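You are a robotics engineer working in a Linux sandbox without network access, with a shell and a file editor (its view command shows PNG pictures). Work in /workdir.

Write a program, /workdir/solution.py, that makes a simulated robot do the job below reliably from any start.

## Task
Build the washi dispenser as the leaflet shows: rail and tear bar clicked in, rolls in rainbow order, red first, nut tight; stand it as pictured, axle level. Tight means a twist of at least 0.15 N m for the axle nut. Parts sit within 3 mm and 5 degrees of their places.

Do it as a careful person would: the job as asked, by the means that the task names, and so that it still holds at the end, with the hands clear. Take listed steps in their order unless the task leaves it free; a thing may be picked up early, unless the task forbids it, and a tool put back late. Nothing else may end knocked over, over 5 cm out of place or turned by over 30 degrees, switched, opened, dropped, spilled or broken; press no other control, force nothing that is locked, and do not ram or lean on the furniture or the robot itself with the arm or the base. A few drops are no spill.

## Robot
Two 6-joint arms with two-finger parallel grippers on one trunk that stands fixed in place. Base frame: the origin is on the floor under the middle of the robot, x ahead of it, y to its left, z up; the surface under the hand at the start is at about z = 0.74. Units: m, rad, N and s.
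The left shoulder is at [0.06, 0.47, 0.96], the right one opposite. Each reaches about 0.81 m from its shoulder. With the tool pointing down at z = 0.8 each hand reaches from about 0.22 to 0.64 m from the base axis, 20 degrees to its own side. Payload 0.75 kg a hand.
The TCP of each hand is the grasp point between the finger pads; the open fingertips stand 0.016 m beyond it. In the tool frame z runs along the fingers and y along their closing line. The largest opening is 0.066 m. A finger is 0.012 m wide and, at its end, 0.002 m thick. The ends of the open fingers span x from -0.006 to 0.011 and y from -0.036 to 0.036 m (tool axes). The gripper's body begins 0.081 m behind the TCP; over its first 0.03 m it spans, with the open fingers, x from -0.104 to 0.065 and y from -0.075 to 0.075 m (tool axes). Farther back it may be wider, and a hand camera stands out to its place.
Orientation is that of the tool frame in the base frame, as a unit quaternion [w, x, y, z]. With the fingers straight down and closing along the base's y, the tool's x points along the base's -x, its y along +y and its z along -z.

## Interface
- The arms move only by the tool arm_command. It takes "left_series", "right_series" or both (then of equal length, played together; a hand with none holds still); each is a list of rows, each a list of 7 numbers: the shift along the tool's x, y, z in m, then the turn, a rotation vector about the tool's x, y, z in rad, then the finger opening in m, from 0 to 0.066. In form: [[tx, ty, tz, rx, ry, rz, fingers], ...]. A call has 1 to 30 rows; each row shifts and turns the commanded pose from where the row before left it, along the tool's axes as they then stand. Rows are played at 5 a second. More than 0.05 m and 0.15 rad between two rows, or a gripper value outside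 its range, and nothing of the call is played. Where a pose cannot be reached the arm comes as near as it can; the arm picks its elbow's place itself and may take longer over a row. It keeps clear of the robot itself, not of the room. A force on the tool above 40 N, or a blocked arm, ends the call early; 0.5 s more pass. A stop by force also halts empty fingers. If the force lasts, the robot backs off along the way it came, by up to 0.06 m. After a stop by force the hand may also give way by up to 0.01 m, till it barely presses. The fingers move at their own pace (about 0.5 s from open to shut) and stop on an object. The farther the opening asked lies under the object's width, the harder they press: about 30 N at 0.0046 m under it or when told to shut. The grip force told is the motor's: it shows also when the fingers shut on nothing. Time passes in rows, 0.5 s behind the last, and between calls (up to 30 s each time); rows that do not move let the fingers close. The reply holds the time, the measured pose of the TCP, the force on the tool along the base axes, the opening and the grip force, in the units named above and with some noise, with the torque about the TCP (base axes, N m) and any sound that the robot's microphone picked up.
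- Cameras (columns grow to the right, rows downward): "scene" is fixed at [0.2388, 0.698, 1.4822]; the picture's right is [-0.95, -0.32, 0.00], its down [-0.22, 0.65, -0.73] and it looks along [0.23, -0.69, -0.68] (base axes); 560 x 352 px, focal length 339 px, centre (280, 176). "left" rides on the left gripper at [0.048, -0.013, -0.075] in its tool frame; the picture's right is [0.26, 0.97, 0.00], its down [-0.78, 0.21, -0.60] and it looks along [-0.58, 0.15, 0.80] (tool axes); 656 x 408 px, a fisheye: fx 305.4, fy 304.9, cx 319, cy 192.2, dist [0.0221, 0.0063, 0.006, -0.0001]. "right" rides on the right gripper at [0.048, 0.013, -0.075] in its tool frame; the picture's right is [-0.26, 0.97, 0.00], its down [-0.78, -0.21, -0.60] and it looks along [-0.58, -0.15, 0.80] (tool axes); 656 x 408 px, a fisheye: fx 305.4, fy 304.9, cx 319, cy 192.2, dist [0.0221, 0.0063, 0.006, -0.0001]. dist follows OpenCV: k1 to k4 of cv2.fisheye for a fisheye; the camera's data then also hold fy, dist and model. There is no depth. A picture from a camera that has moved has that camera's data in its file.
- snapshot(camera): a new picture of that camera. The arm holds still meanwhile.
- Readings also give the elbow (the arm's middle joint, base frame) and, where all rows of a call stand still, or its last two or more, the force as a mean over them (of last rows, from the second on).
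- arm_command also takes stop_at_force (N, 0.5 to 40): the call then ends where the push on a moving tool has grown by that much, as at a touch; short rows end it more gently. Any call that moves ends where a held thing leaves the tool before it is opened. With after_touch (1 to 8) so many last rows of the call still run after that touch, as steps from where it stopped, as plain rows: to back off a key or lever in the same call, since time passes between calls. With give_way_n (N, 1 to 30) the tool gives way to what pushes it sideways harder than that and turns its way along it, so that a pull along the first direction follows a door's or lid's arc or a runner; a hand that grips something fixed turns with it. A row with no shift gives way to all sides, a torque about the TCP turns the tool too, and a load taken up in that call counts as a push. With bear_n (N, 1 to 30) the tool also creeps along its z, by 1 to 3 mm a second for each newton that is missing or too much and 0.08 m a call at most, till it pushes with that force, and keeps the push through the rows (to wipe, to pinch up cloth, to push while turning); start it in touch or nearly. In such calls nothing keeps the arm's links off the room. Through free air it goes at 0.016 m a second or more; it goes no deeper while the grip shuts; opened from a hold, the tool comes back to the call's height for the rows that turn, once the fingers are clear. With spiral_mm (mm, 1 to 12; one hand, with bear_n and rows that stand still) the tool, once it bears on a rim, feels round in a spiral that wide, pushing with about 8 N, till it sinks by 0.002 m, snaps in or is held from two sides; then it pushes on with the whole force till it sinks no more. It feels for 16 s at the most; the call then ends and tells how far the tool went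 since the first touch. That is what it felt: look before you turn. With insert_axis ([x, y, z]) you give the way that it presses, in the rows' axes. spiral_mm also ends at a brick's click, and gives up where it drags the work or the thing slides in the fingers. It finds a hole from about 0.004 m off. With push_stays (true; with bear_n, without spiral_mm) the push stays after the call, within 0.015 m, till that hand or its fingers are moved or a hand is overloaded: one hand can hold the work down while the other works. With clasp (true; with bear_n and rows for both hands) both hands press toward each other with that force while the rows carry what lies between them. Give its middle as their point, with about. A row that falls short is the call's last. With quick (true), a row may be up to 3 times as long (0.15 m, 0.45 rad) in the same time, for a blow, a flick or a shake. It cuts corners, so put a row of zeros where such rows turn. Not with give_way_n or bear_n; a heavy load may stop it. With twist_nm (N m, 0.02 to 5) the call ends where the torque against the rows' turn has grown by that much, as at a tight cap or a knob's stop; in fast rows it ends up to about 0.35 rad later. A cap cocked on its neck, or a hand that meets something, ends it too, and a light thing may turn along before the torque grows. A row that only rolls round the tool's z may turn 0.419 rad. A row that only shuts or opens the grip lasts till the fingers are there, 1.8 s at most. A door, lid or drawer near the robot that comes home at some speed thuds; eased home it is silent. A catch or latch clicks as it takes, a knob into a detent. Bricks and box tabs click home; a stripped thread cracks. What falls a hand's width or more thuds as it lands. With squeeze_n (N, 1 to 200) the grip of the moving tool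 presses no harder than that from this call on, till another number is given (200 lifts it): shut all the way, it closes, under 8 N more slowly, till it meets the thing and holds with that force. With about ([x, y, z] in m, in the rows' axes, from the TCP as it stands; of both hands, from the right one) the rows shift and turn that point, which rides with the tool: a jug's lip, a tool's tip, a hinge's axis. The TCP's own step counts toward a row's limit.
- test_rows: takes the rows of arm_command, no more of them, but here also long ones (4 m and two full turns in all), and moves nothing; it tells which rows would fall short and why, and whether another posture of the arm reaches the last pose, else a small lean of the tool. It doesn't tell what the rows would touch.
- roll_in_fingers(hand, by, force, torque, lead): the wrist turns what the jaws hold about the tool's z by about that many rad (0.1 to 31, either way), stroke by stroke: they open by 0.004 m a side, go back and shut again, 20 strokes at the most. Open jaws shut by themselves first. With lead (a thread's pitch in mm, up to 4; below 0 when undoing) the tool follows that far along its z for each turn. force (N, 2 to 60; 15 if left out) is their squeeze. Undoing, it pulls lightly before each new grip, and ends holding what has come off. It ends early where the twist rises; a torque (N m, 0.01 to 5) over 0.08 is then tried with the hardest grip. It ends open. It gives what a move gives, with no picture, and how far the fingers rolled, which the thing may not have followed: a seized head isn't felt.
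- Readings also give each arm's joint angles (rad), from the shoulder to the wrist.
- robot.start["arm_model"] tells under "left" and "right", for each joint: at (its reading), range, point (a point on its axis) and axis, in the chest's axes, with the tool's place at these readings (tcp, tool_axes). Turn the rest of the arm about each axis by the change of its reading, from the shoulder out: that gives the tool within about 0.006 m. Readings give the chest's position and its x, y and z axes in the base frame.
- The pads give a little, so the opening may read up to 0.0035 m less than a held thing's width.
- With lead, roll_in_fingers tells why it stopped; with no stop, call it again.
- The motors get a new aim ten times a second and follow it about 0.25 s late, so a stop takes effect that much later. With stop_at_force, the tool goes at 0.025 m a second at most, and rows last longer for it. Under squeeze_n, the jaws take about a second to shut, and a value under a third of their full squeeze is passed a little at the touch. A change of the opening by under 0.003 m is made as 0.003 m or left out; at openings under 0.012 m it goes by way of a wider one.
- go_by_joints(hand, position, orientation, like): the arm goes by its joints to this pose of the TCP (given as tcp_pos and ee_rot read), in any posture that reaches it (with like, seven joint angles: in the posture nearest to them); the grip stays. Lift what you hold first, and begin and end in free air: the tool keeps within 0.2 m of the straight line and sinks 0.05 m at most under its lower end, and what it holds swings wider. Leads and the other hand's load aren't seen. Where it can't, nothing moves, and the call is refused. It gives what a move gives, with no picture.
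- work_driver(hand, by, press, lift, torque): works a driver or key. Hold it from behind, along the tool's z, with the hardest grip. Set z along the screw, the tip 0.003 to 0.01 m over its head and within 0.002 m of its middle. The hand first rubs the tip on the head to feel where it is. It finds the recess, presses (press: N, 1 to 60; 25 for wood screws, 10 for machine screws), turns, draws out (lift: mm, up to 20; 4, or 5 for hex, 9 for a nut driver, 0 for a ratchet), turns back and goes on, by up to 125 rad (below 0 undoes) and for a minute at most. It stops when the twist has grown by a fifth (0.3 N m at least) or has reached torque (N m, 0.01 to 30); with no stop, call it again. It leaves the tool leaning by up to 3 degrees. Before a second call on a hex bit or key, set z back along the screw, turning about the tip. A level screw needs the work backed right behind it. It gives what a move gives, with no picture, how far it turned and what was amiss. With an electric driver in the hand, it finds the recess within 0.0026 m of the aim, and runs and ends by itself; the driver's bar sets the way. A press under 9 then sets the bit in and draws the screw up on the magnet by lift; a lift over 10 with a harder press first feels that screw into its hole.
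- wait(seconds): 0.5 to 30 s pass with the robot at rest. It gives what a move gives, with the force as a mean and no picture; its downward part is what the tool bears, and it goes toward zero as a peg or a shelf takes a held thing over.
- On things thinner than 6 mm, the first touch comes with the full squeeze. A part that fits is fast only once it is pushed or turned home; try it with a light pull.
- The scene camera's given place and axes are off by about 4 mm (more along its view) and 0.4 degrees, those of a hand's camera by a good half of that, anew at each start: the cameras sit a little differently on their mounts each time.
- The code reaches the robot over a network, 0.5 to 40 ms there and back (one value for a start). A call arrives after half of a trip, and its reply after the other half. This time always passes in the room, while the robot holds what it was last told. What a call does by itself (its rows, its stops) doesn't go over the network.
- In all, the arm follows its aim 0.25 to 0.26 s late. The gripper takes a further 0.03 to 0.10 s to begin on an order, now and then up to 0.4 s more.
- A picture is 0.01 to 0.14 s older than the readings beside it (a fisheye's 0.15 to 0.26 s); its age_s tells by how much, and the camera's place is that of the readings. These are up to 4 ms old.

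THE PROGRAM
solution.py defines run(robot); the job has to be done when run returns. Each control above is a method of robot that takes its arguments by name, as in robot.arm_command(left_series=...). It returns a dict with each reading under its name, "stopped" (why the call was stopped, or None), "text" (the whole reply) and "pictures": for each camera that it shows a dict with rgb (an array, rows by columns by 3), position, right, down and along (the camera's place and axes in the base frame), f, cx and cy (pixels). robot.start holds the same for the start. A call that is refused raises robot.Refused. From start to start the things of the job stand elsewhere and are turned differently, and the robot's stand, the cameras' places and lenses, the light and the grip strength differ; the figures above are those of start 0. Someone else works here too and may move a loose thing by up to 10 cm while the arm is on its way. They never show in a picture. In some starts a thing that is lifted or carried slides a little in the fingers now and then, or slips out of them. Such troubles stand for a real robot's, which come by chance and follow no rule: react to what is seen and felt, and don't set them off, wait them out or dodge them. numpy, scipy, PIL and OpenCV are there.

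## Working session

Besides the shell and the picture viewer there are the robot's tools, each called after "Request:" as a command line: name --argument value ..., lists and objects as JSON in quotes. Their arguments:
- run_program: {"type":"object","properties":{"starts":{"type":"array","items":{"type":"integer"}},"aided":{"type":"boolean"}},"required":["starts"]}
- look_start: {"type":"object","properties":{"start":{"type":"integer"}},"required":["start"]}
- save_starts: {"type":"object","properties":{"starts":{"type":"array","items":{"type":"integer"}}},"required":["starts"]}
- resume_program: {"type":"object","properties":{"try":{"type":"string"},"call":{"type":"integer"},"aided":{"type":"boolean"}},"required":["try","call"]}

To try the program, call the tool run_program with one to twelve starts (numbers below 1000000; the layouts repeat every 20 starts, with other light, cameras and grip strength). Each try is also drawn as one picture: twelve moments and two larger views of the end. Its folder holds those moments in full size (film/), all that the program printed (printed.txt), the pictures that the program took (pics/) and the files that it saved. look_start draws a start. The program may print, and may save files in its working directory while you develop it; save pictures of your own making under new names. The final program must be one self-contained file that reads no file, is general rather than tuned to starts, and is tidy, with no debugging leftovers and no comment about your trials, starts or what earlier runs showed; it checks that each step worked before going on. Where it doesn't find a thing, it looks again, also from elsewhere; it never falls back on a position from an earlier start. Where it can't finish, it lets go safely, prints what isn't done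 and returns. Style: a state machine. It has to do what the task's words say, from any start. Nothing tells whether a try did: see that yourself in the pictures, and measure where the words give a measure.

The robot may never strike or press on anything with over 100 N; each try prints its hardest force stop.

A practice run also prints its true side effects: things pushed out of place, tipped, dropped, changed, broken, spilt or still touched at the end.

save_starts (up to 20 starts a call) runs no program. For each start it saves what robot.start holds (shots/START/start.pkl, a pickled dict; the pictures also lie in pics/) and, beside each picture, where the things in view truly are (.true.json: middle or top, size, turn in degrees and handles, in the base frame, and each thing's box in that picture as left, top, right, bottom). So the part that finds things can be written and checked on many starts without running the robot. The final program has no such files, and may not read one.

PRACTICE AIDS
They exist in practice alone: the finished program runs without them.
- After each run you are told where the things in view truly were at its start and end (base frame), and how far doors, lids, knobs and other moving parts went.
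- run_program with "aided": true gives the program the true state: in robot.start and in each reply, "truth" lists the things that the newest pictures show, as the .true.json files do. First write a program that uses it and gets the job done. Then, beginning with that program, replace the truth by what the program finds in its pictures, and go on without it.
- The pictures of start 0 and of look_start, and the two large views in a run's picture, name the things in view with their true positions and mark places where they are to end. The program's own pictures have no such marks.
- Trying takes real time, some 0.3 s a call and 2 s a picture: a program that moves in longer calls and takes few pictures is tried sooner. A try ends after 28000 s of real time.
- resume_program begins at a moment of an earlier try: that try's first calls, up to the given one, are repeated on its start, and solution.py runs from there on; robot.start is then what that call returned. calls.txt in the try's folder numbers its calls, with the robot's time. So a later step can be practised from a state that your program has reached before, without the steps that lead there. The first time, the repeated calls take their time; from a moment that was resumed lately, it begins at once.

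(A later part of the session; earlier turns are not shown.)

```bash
        """Takes a hand out of the other's way, to where its camera sees the dispenser."""
        self.open(arm)
        self.travel(arm, arm.viewing(carry(self.site(), (-0.02, 0, 0.06)), tilt=25, distance=0.38, rise=0))

    def open(self, arm):
        if not self.load(arm) and arm.grip < OPEN:
            self.travel(arm, raised(arm.planned, max(0, self.OVERHEAD - arm.tips[2]) / MM))
            arm.fingers(OPEN)

    # seeing

    def guesses(self, name):
        """How a thing may have moved since it was last seen."""
        anchor, parent = self.world.anchors[name], self.world.parents[name]
        if parent in SIDES:
            grip, down = inverse(anchor) @ pose(TIPS), -self.world.where(parent)[2, :3]
            slid = spread([2, 0.5, 3], [2, 7, 2], grip)
            return [(anchor, spread(0.3, 0.7, grip))] + [(pose(way * MM * down) @ anchor, slid) for way in (0, 5, 10, 16)]
        if parent:
            return [(anchor, spread(0.1, 0.2)), (anchor, spread([0.4, 0.4, 2], [1, 3, 0.3]))]
        return [(anchor, spread([size, size, 0], [0, 0, size], upright(anchor))) for size in (0.1, 4)]

    def look(self, arm, name):
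        """Whether a hand's camera shows a thing near where it was; None if it cannot tell."""
        return self.world.see(arm.picture(), name, self.guesses(name), reach=40 if name in TRAYS else 16)

    def watch(self, name):
        """Looks at a thing with both cameras. False if it should show and does not."""
        seen = [self.look(arm, name) for arm in self.arms]
        return True in seen or False not in seen

    def nudged(self, size=1.0):
        """Allows for the dispenser having been touched."""
        self.world.loosen("axle", spread([size, size, 0], [0, 0, size], upright(self.world.where("axle"))))

    def spot(self, arm, name, rests=None):
        """Searches a hand's picture for a part, anywhere on the bench."""
        world, picture, camera = self.world, arm.picture(), self.world.camera(arm.side)[0]
        frames = [self.homes[name]] if name in self.homes else []
        for rest, period in rests or ([] if name in STANDS else [(np.eye(4), PARTS[name].period)]):
            yaws = np.arange(0, period or 1, 6) * DEG
            for frame in matches(picture, camera, world.models[name], rest, yaws, MAT, 2 * MM):
                ray = frame[:3, 3] - camera[:3, 3]
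                frames.append(pose((world.floor(frame[:3, 3]) - MAT) * ray / ray[2]) @ frame)
        others = [world.where(other)[:3, 3] for other in world.anchors if other in PARTS and other != name]
        frames = [frame for frame in frames if all(length(frame[:3, 3] - other) > 20 * MM for other in others)
                  and (name not in RAINBOW or tape_colour(picture, inverse(camera) @ frame) == name)]
        if not frames:
            return False
        unsure = [6, 6, 8 if name == "end plate" else 0.3], [0.3, 0.3, 4]
        known = world.knows(name)
        if not known:
            world.put(name, frames[0], spread(0, 1.5 if name in STANDS else 0))
        found = world.see(picture, name, [(frame, spread(*unsure, upright(frame))) for frame in frames], 0.65)
        if not (found or known):
            world.forget(name)
        return found

    def find(self, name, rests=None):
        """Looks for a part from one place after the other."""
        own, other = self.hands_for(name)
        trays = {arm: self.world.where(tray)[:3, 3] for arm, tray in zip(self.arms, TRAYS)}
        middle = [self.site(ahead=ahead)[:3, 3] for ahead in (0.12, 0)]
        views = [(own, trays[own]), *((arm, point) for arm in (own, other) for point in middle), (other, trays[other])]
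        if name in self.last_seen:
            views.insert(0, (own, np.r_[self.last_seen[name][:2], TABLE]))
        for turn in (0, 45, -45):
            for arm, point in views:
                self.stand_by(other if arm is own else own)
                self.open(arm)
                self.travel(arm, arm.viewing(point, turn))
                if self.spot(arm, name, rests):
                    self.stand_by(other)
                    return
        raise Setback(f"the {name} is nowhere to be seen")

    # handling

    def choose_grasp(self, arm, name, destination):
        """The best tool pose for taking a part, in the part's frame; `destination` tells where it leads."""
        part, frame = PARTS[name], self.world.where(name)
        solids = self.world.solids(np.eye(4), but=SIDES)
        points, room = hand_points(part.opening * MM)
        tips = carry(frame, np.array(part.grip) * MM)
        flat = name in ("tear bar", "end plate")
        yaws = yaw_of(frame) + np.arange(part.facing, part.facing + 360, 180 if flat else 15) * DEG
        best, chosen = -np.inf, None
        for tilt in range(0, 50, 4):
            lowest = self.world.floor(tips) + (2 + 5 * np.sin(tilt * DEG)) * MM
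            for yaw in yaws:
                worth = -tilt - 4 * abs(wrap(yaw - arm.bearing(tips)))
                tool = grip_pose(np.r_[tips[:2], max(tips[2], lowest)], yaw, tilt * DEG)
                if worth <= best or not arm.reaches(tool, raised(tool, 35)):
                    continue
                hand = carry(tool, points)
                gap = min(np.min(np.max(hand @ planes[:, :3].T + planes[:, 3], axis=1) - room) for planes in solids)
                worth -= 25 * max(0, 3 - gap / MM)
                worth -= 0 if arm.reaches(destination(inverse(frame) @ tool)) else 60
                if worth > best:
                    best, chosen = worth, inverse(frame) @ tool
        if chosen is None:
            raise Setback(f"the {name} is out of reach")
        return chosen

    def fetch(self, name, destination):
        """Takes a part and lifts it clear."""
        world, part, (arm, other) = self.world, PARTS[name], self.hands_for(name)
        self.stand_by(other)
        self.open(arm)
        if not world.knows(name):
            self.find(name)
        for _ in range(3):
            grasp = self.choose_grasp(arm, name, destination)
            self.travel(arm, raised(world.where(name) @ grasp, 55))
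            if self.look(arm, name):
                break
            self.lose(name)
            self.find(name)
        else:
            raise Setback(f"the {name} does not show from near")
        arm.fingers(part.opening * MM)
        arm.settle(raised(world.where(name) @ grasp, 42 if part.grip[2] > 50 else 24), within=1.5)
        self.look(arm, name)
        arm.move(raised(world.where(name) @ grasp, 5), step=10)
        arm.settle(world.where(name) @ grasp, within=1.2)
        if self.look(arm, name) is False:
            raise Setback(f"the {name} is not between the fingers")
        if length(arm.miss(world.where(name) @ grasp)) > 1.6:
            arm.settle(world.where(name) @ grasp)
        arm.fingers(0, part.squeeze)
        self.homes[name], held = world.where(name), world.where(name, arm.side)
        grip = carry(grasp, TIPS)
        world.put(name, pose((TIPS - carry(held, grip)) * Y) @ held, spread(1, 2, pose(grip)), arm.side)
        self.check_hold(arm, name)
        arm.move(raised(arm.planned, 50 if name in STANDS else 35), step=6)
        self.check_hold(arm, name)

    def check_hold(self, arm, name):
        if not self.holds(arm, name):
            raise Setback(f"the {name} is not in the fingers")

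    def let_go(self, arm, name, frame, parent=None):
        """Opens the fingers on a part that is now at this pose, and lifts them off it."""
        arm.ease()
        arm.fingers(PARTS[name].opening * MM)
        self.world.put(name, frame, spread([0.5, 0.5, 1], 1) if parent else spread([2, 2, 0.2], [0.05, 0.05, 2]), parent)
        arm.move(raised(arm.planned, max(20, (self.OVERHEAD - arm.tips[2]) / MM)), step=10)

    def set_down(self, arm, name, frame):
        """Puts a held part on the bench, from just above this pose."""
        self.look(arm, name)
        goal = frame @ inverse(self.world.where(name, arm.side))
        arm.move(raised(goal, 8), step=8)
        arm.sink(raised(goal, 1), 1.5, 6)
        self.let_go(arm, name, frame)

    def seat(self, name, held):
        """A part's pose in the dispenser, given how it sits in the hand."""
        part = PARTS[name]
        yaw = yaw_of(grip_pose(0 * Z, part.facing * DEG) @ held) / DEG
        if part.period:
            yaw = part.period * round(yaw / part.period)
        return pose(np.array(part.seat) * MM, yaw * DEG * Z)

    def over_seat(self, name, held, height):
        """The tool that holds a part over its seat, with its foot at this height (mm)."""
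        return raised(self.world.where("axle") @ self.seat(name, held), height - PARTS[name].seat[2]) @ inverse(held)

    def thread(self, arm, name):
        """Starts a held part on the axle or in its socket, by light pecks that spread out."""
        world, part = self.world, PARTS[name]

        def goal(height):
            return self.over_seat(name, world.where(name, arm.side), height)

        def take_aim():
            self.check_hold(arm, name)
            if not self.watch("axle"):
                self.lose("axle")
                self.find("axle")
                raise Setback("the dispenser has moved")
            if not self.watch(name):
                raise Setback(f"the {name} does not show in the hand")

        self.nudged(0.5)
        self.travel(arm, goal(145))
        take_aim()
        arm.move(goal(145), goal(part.mouth + 22))
        take_aim()
        for tried in range(12):
            arm.move(goal(part.mouth + 8), step=8)
            arm.settle(goal(part.mouth + 3.5), world.where(name, arm.side)[:3, 3], within=1.4)
            take_aim()
            aside = pose(0.6 * np.sqrt(max(0, tried - 1)) * MM * heading(2.4 * tried))
            if arm.sink(aside @ goal(part.mouth), 2.5, 5) > 2.5:
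                self.check_hold(arm, name)
                return
            arm.move(raised(arm.planned, 6), step=3)
            self.nudged(0.5)
        raise Setback(f"the {name} does not go on")


EOF
cat > src/50_job.py <<'EOF'
# ------------------------------------------------------------- state machine

class State(Enum):
    SURVEY = "find the parts"
    PLACE_BASE = "stand the axle between the arms"
    FETCH = "take the next part"
    FIT = "put the part in its place"
    CHECK = "see that the part is in its place"
    CLICK = "click the part in"
    TIGHTEN = "tighten the nut"
    LAY_DOWN = "stand the dispenser with its axle level"
    INSPECT = "see that the dispenser stands as pictured"
    RECOVER = "get the hands free"
    GIVE_UP = "let go"
    DONE = "done"


class Job(Bench):
    """Each state does its step, checks it and names the next state. A setback leads to RECOVER."""

    SETBACKS_PER_STEP = 6
    TIGHT = 0.17    # N m

    def __init__(self, robot):
        super().__init__(robot)
        self.robot = robot
        self.todo = [name for name in PARTS if name != "axle"]
        self.state, self.failed, self.setbacks, self.trouble = State.SURVEY, None, 0, ""
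        self.tight = False

    def run(self):
        while self.state is not State.DONE:
            self.step()

    def step(self):
        try:
            self.state = getattr(self, "on_" + self.state.name.lower())()
        except (Setback, self.robot.Refused) as trouble:
            self.setbacks, self.trouble = self.setbacks + 1, str(trouble)
            if self.state is not State.RECOVER:
                self.failed = self.state
            self.state = State.RECOVER if self.setbacks <= self.SETBACKS_PER_STEP else State.GIVE_UP

    def next_part(self):
        self.todo.pop(0)
        self.setbacks = 0
        return State.PLACE_BASE if self.todo else State.TIGHTEN

    def on_survey(self):
        """Finds the trays, learns the arms' errors from several views of them, and finds the parts."""
        for arm, tray in zip(self.arms, TRAYS):
            self.world.see_fingers(arm.picture())
            self.find_tray(arm, tray)
        for arm, tray in zip(self.arms[::-1], TRAYS[::-1]):
            for turn, tilt, distance in ((0, 0, 0.34), (60, 0, 0.34), (-60, 0, 0.34), (0, -22, 0.28), (0, 14, 0.4)):
                self.travel(arm, arm.viewing(self.world.where(tray)[:3, 3], turn, tilt, distance, 0))
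                self.look(arm, tray)
            self.stand_by(arm)
            self.look(arm, tray)
        self.last_seen["axle"] = self.site(ahead=0.1)[:3, 3]
        self.homes.update({name: self.world.where("parts tray") @ pose(at) for name, at in STANDS.items()})
        for name in (*RAINBOW, "axle", *STANDS, "end plate", "nut"):
            if not self.world.knows(name):
                self.find(name)
        return State.PLACE_BASE

    def find_tray(self, arm, tray):
        world, guess = self.world, np.r_[0.42, 0.55 * arm.chain.shoulder[1], TABLE]
        for turn in (0, 30, -30, None):
            frames = matches(arm.picture(), world.camera(arm.side)[0], MODELS[tray], np.eye(4),
                             np.arange(-120, -59, 6) * DEG, TABLE, 8 * MM, most=3)
            guesses = [(frame, spread([20, 20, 0.2], [0.05, 0.05, 5])) for frame in frames if frame[1, 3] * guess[1] > 0]
            world.put(tray, pose(guess), spread(0, 0))
            if world.see(arm.picture(), tray, guesses, 0.6, reach=40):
                return
            if turn is not None:
                self.travel(arm, arm.viewing(guess, turn, distance=0.4))
        raise Setback(f"the {tray} is nowhere to be seen")

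    def on_place_base(self):
        """Brings the axle within the reach of both arms, its plate's straight edge toward the robot."""
        world, arm = self.world, self.right
        for _ in range(4):
            off = inverse(self.site()) @ world.where("axle")
            if not self.holds(arm, "axle"):
                if length(off[:3, 3]) < 20 * MM and abs(yaw_of(off)) < 15 * DEG:
                    return State.FETCH
                self.fetch("axle", lambda grasp: raised(self.site() @ grasp, 35))
            grasp = inverse(world.where("axle", arm.side))
            turns = sorted(np.arange(-180, 180, 30) * DEG, key=abs)
            sites = (self.site(self.FACING + turn, ahead) for ahead in (0, 0.06, 0.12) for turn in turns)
            site = next((site for site in sites if arm.reaches(site @ grasp)), self.homes["axle"])
            arm.move(raised(site @ grasp, 35), step=15, learn=0.5)
            self.set_down(arm, "axle", site)
            if not self.watch("axle"):
                self.lose("axle")
                self.find("axle")
        raise Setback("the axle does not get to its place")

    def on_fetch(self):
        name = self.todo[0]
        arm = self.hands_for(name)[0]
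        if not self.holds(arm, name):
            if name == "end plate":
                self.look_down(arm, name)
            self.fetch(name, lambda grasp: self.over_seat(name, inverse(grasp), 125))
        return State.FIT

    def look_down(self, arm, name):
        """Looks at the dispenser from above, as the hand stands when it puts this part on."""
        base = self.world.where("axle")
        yaw = yaw_of(base) + PARTS[name].facing * DEG
        self.stand_by(self.hands_for(name)[1])
        self.open(arm)
        self.travel(arm, grip_pose(carry(base, (*np.array(PARTS[name].seat[:2]) * MM, 0.155)) - 0.03 * heading(yaw), yaw))
        self.nudged()
        if not self.watch("axle"):
            self.lose("axle")
            self.find("axle")
            raise Setback("the dispenser has moved")

    def on_fit(self):
        name = self.todo[0]
        arm, part = self.hands_for(name)[0], PARTS[name]
        self.thread(arm, name)
        held = self.world.where(name, arm.side)
        if name in RAINBOW:
            arm.move(self.over_seat(name, held, max(part.seat[2] + 3, 58)), step=6)
        elif name == "end plate":
            self.lower_plate(arm, held)
        else:
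            list(arm.press(arm.planned, [3.5]))
        self.let_go(arm, name, self.seat(name, held), "axle")
        return State.CHECK

    def lower_plate(self, arm, held):
        """Turns the end plate to and fro on the stud until it sinks over the rail and the bar."""
        tops = (SOCKET_FLOOR + ROD_LENGTH) / MM
        arm.move(self.over_seat("end plate", held, tops + 2), step=2)
        for wiggle in (0, 1.5, 1.5, 3, 3):
            if arm.sink(self.over_seat("end plate", held, tops), 2.5, 7, wiggle) > 4:
                return
        raise Setback("the end plate does not go over the rail and the bar")

    def on_check(self):
        world, name = self.world, self.todo[0]
        arm, seat = self.hands_for(name)[0], pose(np.array(PARTS[name].seat) * MM)
        if name == "end plate":
            seat = seat @ turned(-4 * DEG * Y, -14 * MM * X)
        world.put(name, seat, spread([0.6, 0.6, 1], [1, 3 if name == "end plate" else 1, 0.5]), "axle")
        self.look_down(arm, name)
        seen = [world.see(hand.picture(), name, self.guesses(name), 0.6) for hand in self.arms]
        if name in RAINBOW and tape_colour(arm.picture(), inverse(world.camera(arm.side)[0]) @ world.where(name)) != name:
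            seen = []
        if True not in seen:
            world.forget(name)
        if True not in seen or world.where(name, "axle")[2, 3] > seat[2, 3] + 3 * MM:
            self.state = State.FETCH
            raise Setback(f"the {name} is not in its place")
        if name in STANDS:
            return State.CLICK
        if name in RAINBOW:
            self.merge(name, Post(circle(22), seat[2, 3], seat[2, 3] + ROLL_WIDTH, None))
        return self.next_part()

    def merge(self, name, *shapes):
        """From now on a part counts as a piece of the dispenser."""
        self.world.models["axle"] = [*self.world.models["axle"], *shapes]
        self.world.forget(name)

    def on_click(self):
        """Pushes on the top of the rail or the bar, harder and harder, until it snaps in."""
        world, arm, name = self.world, self.right, self.todo[0]
        at, top = np.array(PARTS[name].seat) * MM, ROD_LENGTH * Z
        goal = arm.leaning(carry(world.where(name), top), yaw_of(world.where("axle")) + np.pi)
        self.travel(arm, raised(goal, 12))
        arm.fingers(3 * MM)
        arm.settle(raised(goal, 4))
        if arm.sink(goal, 2.5, 4) > 4:
            raise Setback(f"the fingers miss the top of the {name}")
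        goal = pose((carry(world.where("axle"), at + top) - carry(goal, TIPS)) * [1, 1, 0]) @ goal
        touch, heard = arm.tips[2], False
        for force in arm.press(goal, range(5, 33, 3)):
            heard = "snap" in arm.reply["text"] or "click" in arm.reply["text"]
            if heard or arm.tips[2] < touch - 5 * MM or length(arm.miss(goal)[:2]) > 4:
                break
        list(arm.press(goal, (force / 2, 0)))
        arm.move(raised(goal, 40), step=10)
        self.look_down(arm, name)
        if not self.watch(name) or not (heard or force > 30):
            raise Setback(f"the {name} does not click in")
        outline = circle(6, at) if name == "foot rail" else box(4, 16, at)
        self.merge(name, Post(outline, PLATE_THICK, AXLE_TOP, WARM))
        return self.next_part()

    def on_tighten(self):
        """The left hand holds the end plate while the right one turns the nut, stroke by stroke."""
        world, arm = self.world, self.right
        self.hold_dispenser()
        resisted = 0
        for stroke in range(20):
            world.loosen("axle", spread([1, 1, 0.1], [0, 0, 1]))
            world.loosen("nut", spread([0, 0, 0.7], 0))
            world.loosen("end plate", spread([0, 0, 0.3], [0, 1, 0]))
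            if stroke:
                arm.move(self.at_nut(0), self.at_nut(-110), step=45)
            else:
                self.travel(arm, raised(self.at_nut(-110), 25))
                arm.fingers(PARTS["nut"].opening * MM)
            self.look(arm, "end plate")
            if not self.look(arm, "nut") and not stroke:
                raise Setback("the nut does not show on the axle")
            if not stroke:
                arm.move(raised(self.at_nut(-110), 5), step=8)
            arm.settle(self.at_nut(-110), within=1.3)
            arm.fingers(0)
            if abs(arm.opening / MM - PARTS["nut"].width) > 2:
                raise Setback("the nut is not in the fingers")
            resisted += self.turn_nut(0.3 if resisted else self.TIGHT, 60 if resisted else 220) or resisted > 0
            arm.fingers(PARTS["nut"].opening * MM)
            if resisted >= 4:
                break
        else:
            raise Setback("the nut does not get tight")
        self.tight, self.setbacks = True, 0
        arm.move(raised(arm.planned, 40), step=10)
        self.left.fingers(OPEN)
        self.left.move(self.left.planned @ pose(-60 * MM * Z), step=10)
        self.stand_by(self.left)
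        return State.LAY_DOWN

    def hold_dispenser(self):
        arm, base = self.left, self.world.where("axle")
        hold = grip_pose(carry(base, np.array([-42, -5, 103.5]) * MM), yaw_of(base) + 4 * DEG, 85 * DEG)
        before = hold @ pose(-35 * MM * Z)
        arm.move(raised(hold @ pose(-100 * MM * Z), 30), before, learn=0.5)
        arm.settle(before, within=2)
        arm.move(hold, step=8)
        arm.settle(hold, within=1.5)
        arm.fingers(0)
        if not 46 * MM < arm.opening < 58 * MM:
            raise Setback("the left hand has not got the end plate")

    def at_nut(self, turn):
        """The right tool on the nut, its wrist turned clockwise by so many degrees."""
        nut = self.world.where("nut")[:3, 3]
        return grip_pose(nut + 3 * MM * Z, self.right.bearing(nut) - turn * DEG)

    def turn_nut(self, twist, by):
        """Turns the gripped nut. True if that ends at this twist."""
        try:
            self.right.move(*map(self.at_nut, np.linspace(-110, by - 110, 30)[1:]), step=45, twist_nm=twist)
        except Setback as stop:
            if "twist" not in str(stop) and "torque" not in str(stop):
                raise
            return True
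        return False

    def on_lay_down(self):
        """Takes the dispenser by the nut, sets it farther out and tips it over its straight edge."""
        world, arm = self.world, self.right
        self.look_down(arm, "nut")
        self.look(arm, "end plate")
        self.look(arm, "nut")
        edge, nut = PLATE[0, 1] * Y, (STUD_TOP - 4.5 * MM) * Z
        site = self.site(-90 * DEG, 0.11, np.vstack([PLATE, PLATE[:2] - [0, STUD_TOP]]))
        tilt = np.pi - lean_of(arm.leaning(carry(site, nut), 0, least=6))

        def holding(base, tipped=0.0):
            tips = carry(base @ turned(tipped * X, edge), nut)
            return grip_pose(tips, yaw_of(base) + np.pi / 2, min(tilt + tipped, 42 * DEG)) @ pose(2.5 * MM * Z)

        start = holding(world.where("axle"))
        self.travel(arm, raised(start, 20))
        arm.fingers(PARTS["nut"].opening * MM)
        arm.settle(raised(start, 14), within=1.5)
        arm.settle(start)
        arm.fingers(0)
        if abs(arm.opening / MM - PARTS["nut"].width) > 2:
            raise Setback("the nut is not in the fingers")
        self.homes["axle"] = site @ turned(np.pi / 2 * X, edge)
        self.failed = self.state = State.INSPECT
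        arm.move(raised(start, 9), raised(holding(site), 9), step=5)
        arm.hop(holding(site))
        arm.move(*(holding(site, tipped * DEG) for tipped in range(5, 91, 5)), step=6)
        arm.fingers(PARTS["nut"].opening * MM)
        arm.move(pose((-15 * MM, 0, 25 * MM)) @ arm.planned, step=6)
        return State.INSPECT

    def on_inspect(self):
        world, arm = self.world, self.right
        world.put("axle", self.homes["axle"], spread([4, 4, 0.5], [1, 1, 4], upright(self.homes["axle"])))
        self.open(arm)
        self.travel(arm, arm.viewing(carry(world.where("axle"), 0.06 * Z), distance=0.28))
        if not self.watch("axle"):
            self.lose("axle")
            self.find("axle")
        if lean_of(world.where("axle") @ pose(turn=-np.pi / 2 * X)) > 5 * DEG:
            self.state = State.LAY_DOWN
            raise Setback("the axle is not level")
        self.stand_by(arm)
        print("The dispenser is built and stands with its axle level.")
        return State.DONE

    def on_recover(self):
        """Frees both hands, keeping what they still hold, and goes back to the step that failed."""
        dropped = None
        for arm in self.arms[::-1]:
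            name = self.load(arm)
            if name and not self.holds(arm, name):
                self.lose(name)
                dropped = name
            arm.ease()
            if not self.load(arm):
                arm.fingers(min(OPEN, max(arm.grip, arm.opening + 10 * MM)))
            self.stand_by(arm)
        if dropped == "axle":
            self.find("axle")
        elif dropped and self.failed is State.FIT:
            return State.CHECK
        return State.PLACE_BASE if self.failed in (State.FETCH, State.FIT) else self.failed

    def on_give_up(self):
        """Puts back what the hands hold, takes them away and tells what is left to do."""
        for arm in self.arms[::-1]:
            name = self.load(arm)
            try:
                if name and self.holds(arm, name):
                    self.travel(arm, raised(self.homes[name] @ inverse(self.world.where(name, arm.side)), 35))
                    self.set_down(arm, name, self.homes[name])
                else:
                    arm.fingers(min(OPEN, arm.opening + 10 * MM))
                self.stand_by(arm)
            except (Setback, self.robot.Refused) as trouble:
                print(f"The {arm.side} hand stays where it is: {trouble}.")
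        left = [f"fit the {name}" for name in self.todo] + [State.TIGHTEN.value] * (not self.tight)
        print(f"Could not {self.failed.value}: {self.trouble}.")
        print(f"Not done: {', '.join(left + [State.LAY_DOWN.value])}.")
        return State.DONE


def run(robot):
    Job(robot).run()
EOF
python3 build.py && cat > dev/dry.py <<'EOF'
# kinematic dry run: perfect robot, truth instead of vision
from util import *
import sol,traceback
class Fake:
    class Refused(Exception): pass
    def __init__(s,st):
        s.start=st;s.T={k:World.tool_reading(st,k) for k in SIDES};s.w={k:.066 for k in SIDES};s.n=0;s.rows=0;s.stat={};s.job=None;s.turned=0
    def reply(s,stop=None):
        o=dict(stopped=stop,text='snap')
        for k in SIDES: o.update({k+'_tcp_pos':s.T[k][:3,3],k+'_ee_rot':np.roll(Rotation.from_matrix(s.T[k][:3,:3]).as_quat(),1),k+'_gripper_width':s.w[k],k+'_wrist_torque':[0,0,0]})
        return o
    def arm_command(s,**kw):
        s.n+=1;J=s.job;k='left' if 'left_series' in kw else 'right';ch=J.world.chains[k]
        for r in kw[k+'_series']:
            assert length(r[:3])<.05 and (length(r[3:6])<.15 or length(r[:5])<1e-6),r
            q0=ch.solve(s.T[k]);s.T[k]=s.T[k]@pose(r[:3],r[3:6]);q=ch.solve(s.T[k]);s.rows+=1
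            tag=J.state.name+(':'+J.todo[0] if J.todo else '')
            P=[np.vstack([carry(s.T[x],HP),carry(s.T[x],[[0,0,-.14],[0,0,-.2]])]) for x in SIDES]
            gap=length(P[0][:,None]-P[1][None]).min();wr=carry(s.T[k],-.2*Z)
            for key,v in(('j5',q[4]),('j3',q[2]),('j6',3.14-abs(q[5])),('j4',3.14-abs(q[3])),('-dq',-np.abs(q-q0)[:5].max()),('gap',gap),('body',length(wr[:2]*[1,.6]))):
                if v<s.stat.get(key,(9,))[0]: s.stat[key]=(round(float(v),2),tag)
            n='axle' if J.state is State.PLACE_BASE else J.todo[0] if J.todo else 'nut'
            s.w[k]=r[6] or (.051 if k=='left' and not J.todo else PARTS[n].width*MM)
        if 'twist_nm' in kw:
            s.turned+=1
            if s.turned>2: return s.reply('twist')
        return s.reply()
HP=np.array([(x,y,-81) for x in(-30,0,65) for y in(-75,0,75)]+[(-104,y,z) for y in(-22,22) for z in(-81,-120)]+[(4,y,16) for y in(-35,35)])*MM
class Dry(Job):
    def look(s,a,n): return True
    def find_tray(s,a,t): s.world.put(t,s.T[t],spread(0,0))
    def spot(s,a,n,rests=None):
        s.world.put(n,s.T.get(n,s.T['tape tray']@pose(.006*Z)),spread(0,0));return True
    def choose_grasp(s,a,n,d):
        g=super().choose_grasp(a,n,d);s.g.append('%s%d%s'%(n[:2],round(180-lean_of(g)/DEG),'' if a.reaches(d(g)) else '!'));return g
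Arm.picture=lambda s:None;World.see_fingers=lambda s,p:None;World.see=lambda *a,**k:True
for s in map(int,sys.argv[1:]):
    r=Fake(pickle.load(open(f'/workdir/shots/{s}/start.pkl','rb')));J=r.job=Dry(r);J.T=start_truth(s);J.g=[];sol.tape_colour=lambda p,f:J.todo[0];t0=time.time();sol.print=lambda *a:None
    while J.state is not State.DONE:
        J.step()
        if J.state is State.RECOVER: print('  setback',J.failed,J.trouble);break
    print(s,J.site()[:2,3],r.n,r.rows,'%.0fs'%(time.time()-t0),*J.g,*['%s %s %s'%(k,v[0],v[1][:9]) for k,v in r.stat.items()])
EOF
cd dev && OMP_NUM_THREADS=1 python3 dry.py 0 2 5 16
```

```text
  setback State.PLACE_BASE the right hand does not get to its place
0 [ 0.41 -0.03] 20 237 2s ax8 j5 0.63 SURVEY:fo j3 0.55 PLACE_BAS j6 1.76 SURVEY:fo j4 3.01 SURVEY:fo -dq -0.32 SURVEY:fo gap 0.12 SURVEY:fo body 0.22 SURVEY:fo
  setback State.PLACE_BASE the right hand does not get to its place
2 [ 0.344 -0.03 ] 19 229 2s ax32 j5 0.64 SURVEY:fo j3 0.43 PLACE_BAS j6 1.71 SURVEY:fo j4 2.99 SURVEY:fo -dq -0.3 PLACE_BAS gap 0.15 SURVEY:fo body 0.2 SURVEY:fo
  setback State.CLICK the fingers miss the top of the foot rail
5 [ 0.402 -0.075] 62 534 3s ax16 fo0 j5 0.63 SURVEY:fo j3 0.42 PLACE_BAS j6 0.33 PLACE_BAS j4 2.86 PLACE_BAS -dq -0.32 SURVEY:fo gap 0.05 SURVEY:fo body 0.22 SURVEY:fo
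  setback State.PLACE_BASE the right hand does not get to its place
16 [ 0.33 -0.03] 20 239 2s ax0 j5 0.64 SURVEY:fo j3 0.52 PLACE_BAS j6 1.61 SURVEY:fo j4 2.98 SURVEY:fo -dq -0.32 PLACE_BAS gap 0.06 PLACE_BAS body 0.2 SURVEY:fo
```

```bash
cd /workdir && ls -la . src dev && wc -l src/*.py
```

```text
.:
total 120
drwxr-xr-x 10 agent agent  4096 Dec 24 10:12 .
drwxr-xr-x 22 root  root   4096 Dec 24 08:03 ..
-rw-r--r--  1 agent agent   235 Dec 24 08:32 build.py
drwxr-xr-x  2 agent agent  4096 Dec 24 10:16 dev
drwxr-xr-x  3 agent agent  4096 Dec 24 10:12 old
drwxr-xr-x  2 agent agent  4096 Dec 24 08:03 pics
drwxr-xr-x 31 agent agent  4096 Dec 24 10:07 runs
drwxr-xr-x 22 agent agent  4096 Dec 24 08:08 shots
-rw-r--r--  1 agent agent 70671 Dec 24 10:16 solution.py
drwxr-xr-x  2 agent agent  4096 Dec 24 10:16 src
drwxr-xr-x  3 agent agent  4096 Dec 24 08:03 start0
drwxr-xr-x  2 agent agent  4096 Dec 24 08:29 view

dev:
total 356
drwxr-xr-x  2 agent agent  4096 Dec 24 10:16 .
drwxr-xr-x 10 agent agent  4096 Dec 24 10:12 ..
-rw-r--r--  1 agent agent   456 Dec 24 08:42 a.py
-rw-r--r--  1 agent agent  1212 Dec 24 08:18 an1.py
-rw-r--r--  1 agent agent  2419 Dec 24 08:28 an10.py
-rw-r--r--  1 agent agent   541 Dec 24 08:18 an2.py
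-rw-r--r--  1 agent agent  2692 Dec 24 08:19 an3.py
-rw-r--r--  1 agent agent  2197 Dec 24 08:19 an4.py
-rw-r--r--  1 agent agent  1160 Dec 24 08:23 an5.py
-rw-r--r--  1 agent agent  4535 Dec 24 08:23 an6.py
-rw-r--r--  1 agent agent  1341 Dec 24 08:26 an7.py
-rw-r--r--  1 agent agent   878 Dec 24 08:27 an8.py
-rw-r--r--  1 agent agent  3374 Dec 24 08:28 an9.py
-rw-r--r--  1 agent agent  2706 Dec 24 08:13 base0.py
-rw-r--r--  1 agent agent   408 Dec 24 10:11 d1.py
-rw-r--r--  1 agent agent  1733 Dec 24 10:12 d2.py
-rw-r--r--  1 agent agent  2811 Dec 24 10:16 dry.py
-rw-r--r--  1 agent agent  1749 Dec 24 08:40 e1.py
-rw-r--r--  1 agent agent  1568 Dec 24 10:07 e2.py
-rw-r--r--  1 agent agent  1810 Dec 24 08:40 e3.py
-rw-r--r--  1 agent agent   299 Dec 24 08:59 e4.py
-rw-r--r--  1 agent agent 13094 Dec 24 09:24 harness.py
-rw-r--r--  1 agent agent   690 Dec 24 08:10 kin.py
-rw-r--r--  1 agent agent   943 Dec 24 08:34 kq.py
-rw-r--r--  1 agent agent   861 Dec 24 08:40 mj.py
-rw-r--r--  1 agent agent   389 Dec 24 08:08 mont.py
-rw-r--r--  1 agent agent 47450 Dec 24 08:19 poses1.pkl
-rw-r--r--  1 agent agent 47450 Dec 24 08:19 poses13.pkl
-rw-r--r--  1 agent agent 47450 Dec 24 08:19 poses7.pkl
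-rw-r--r--  1 agent agent 70671 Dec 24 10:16 sol.py
-rw-r--r--  1 agent agent  1749 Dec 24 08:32 t1.py
-rw-r--r--  1 agent agent   806 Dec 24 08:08 tab.py
-rw-r--r--  1 agent agent   695 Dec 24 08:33 tab2.py
-rw-r--r--  1 agent agent  2648 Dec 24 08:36 util.py
-rw-r--r--  1 agent agent  3493 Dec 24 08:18 vis0.py

src:
total 96
drwxr-xr-x  2 agent agent  4096 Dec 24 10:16 .
drwxr-xr-x 10 agent agent  4096 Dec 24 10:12 ..
-rw-r--r--  1 agent agent  4686 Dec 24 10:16 00_head.py
-rw-r--r--  1 agent agent  9419 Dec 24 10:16 10_models.py
-rw-r--r--  1 agent agent 16540 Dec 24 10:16 20_vision.py
-rw-r--r--  1 agent agent  2432 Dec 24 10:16 25_search.py
-rw-r--r--  1 agent agent  8634 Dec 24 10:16 30_arm.py
-rw-r--r--  1 agent agent 13037 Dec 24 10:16 40_bench.py
-rw-r--r--  1 agent agent 15923 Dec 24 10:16 50_job.py
  140 src/00_head.py
  215 src/10_models.py
  333 src/20_vision.py
   42 src/25_search.py
  191 src/30_arm.py
  268 src/40_bench.py
  343 src/50_job.py
 1532 total
```

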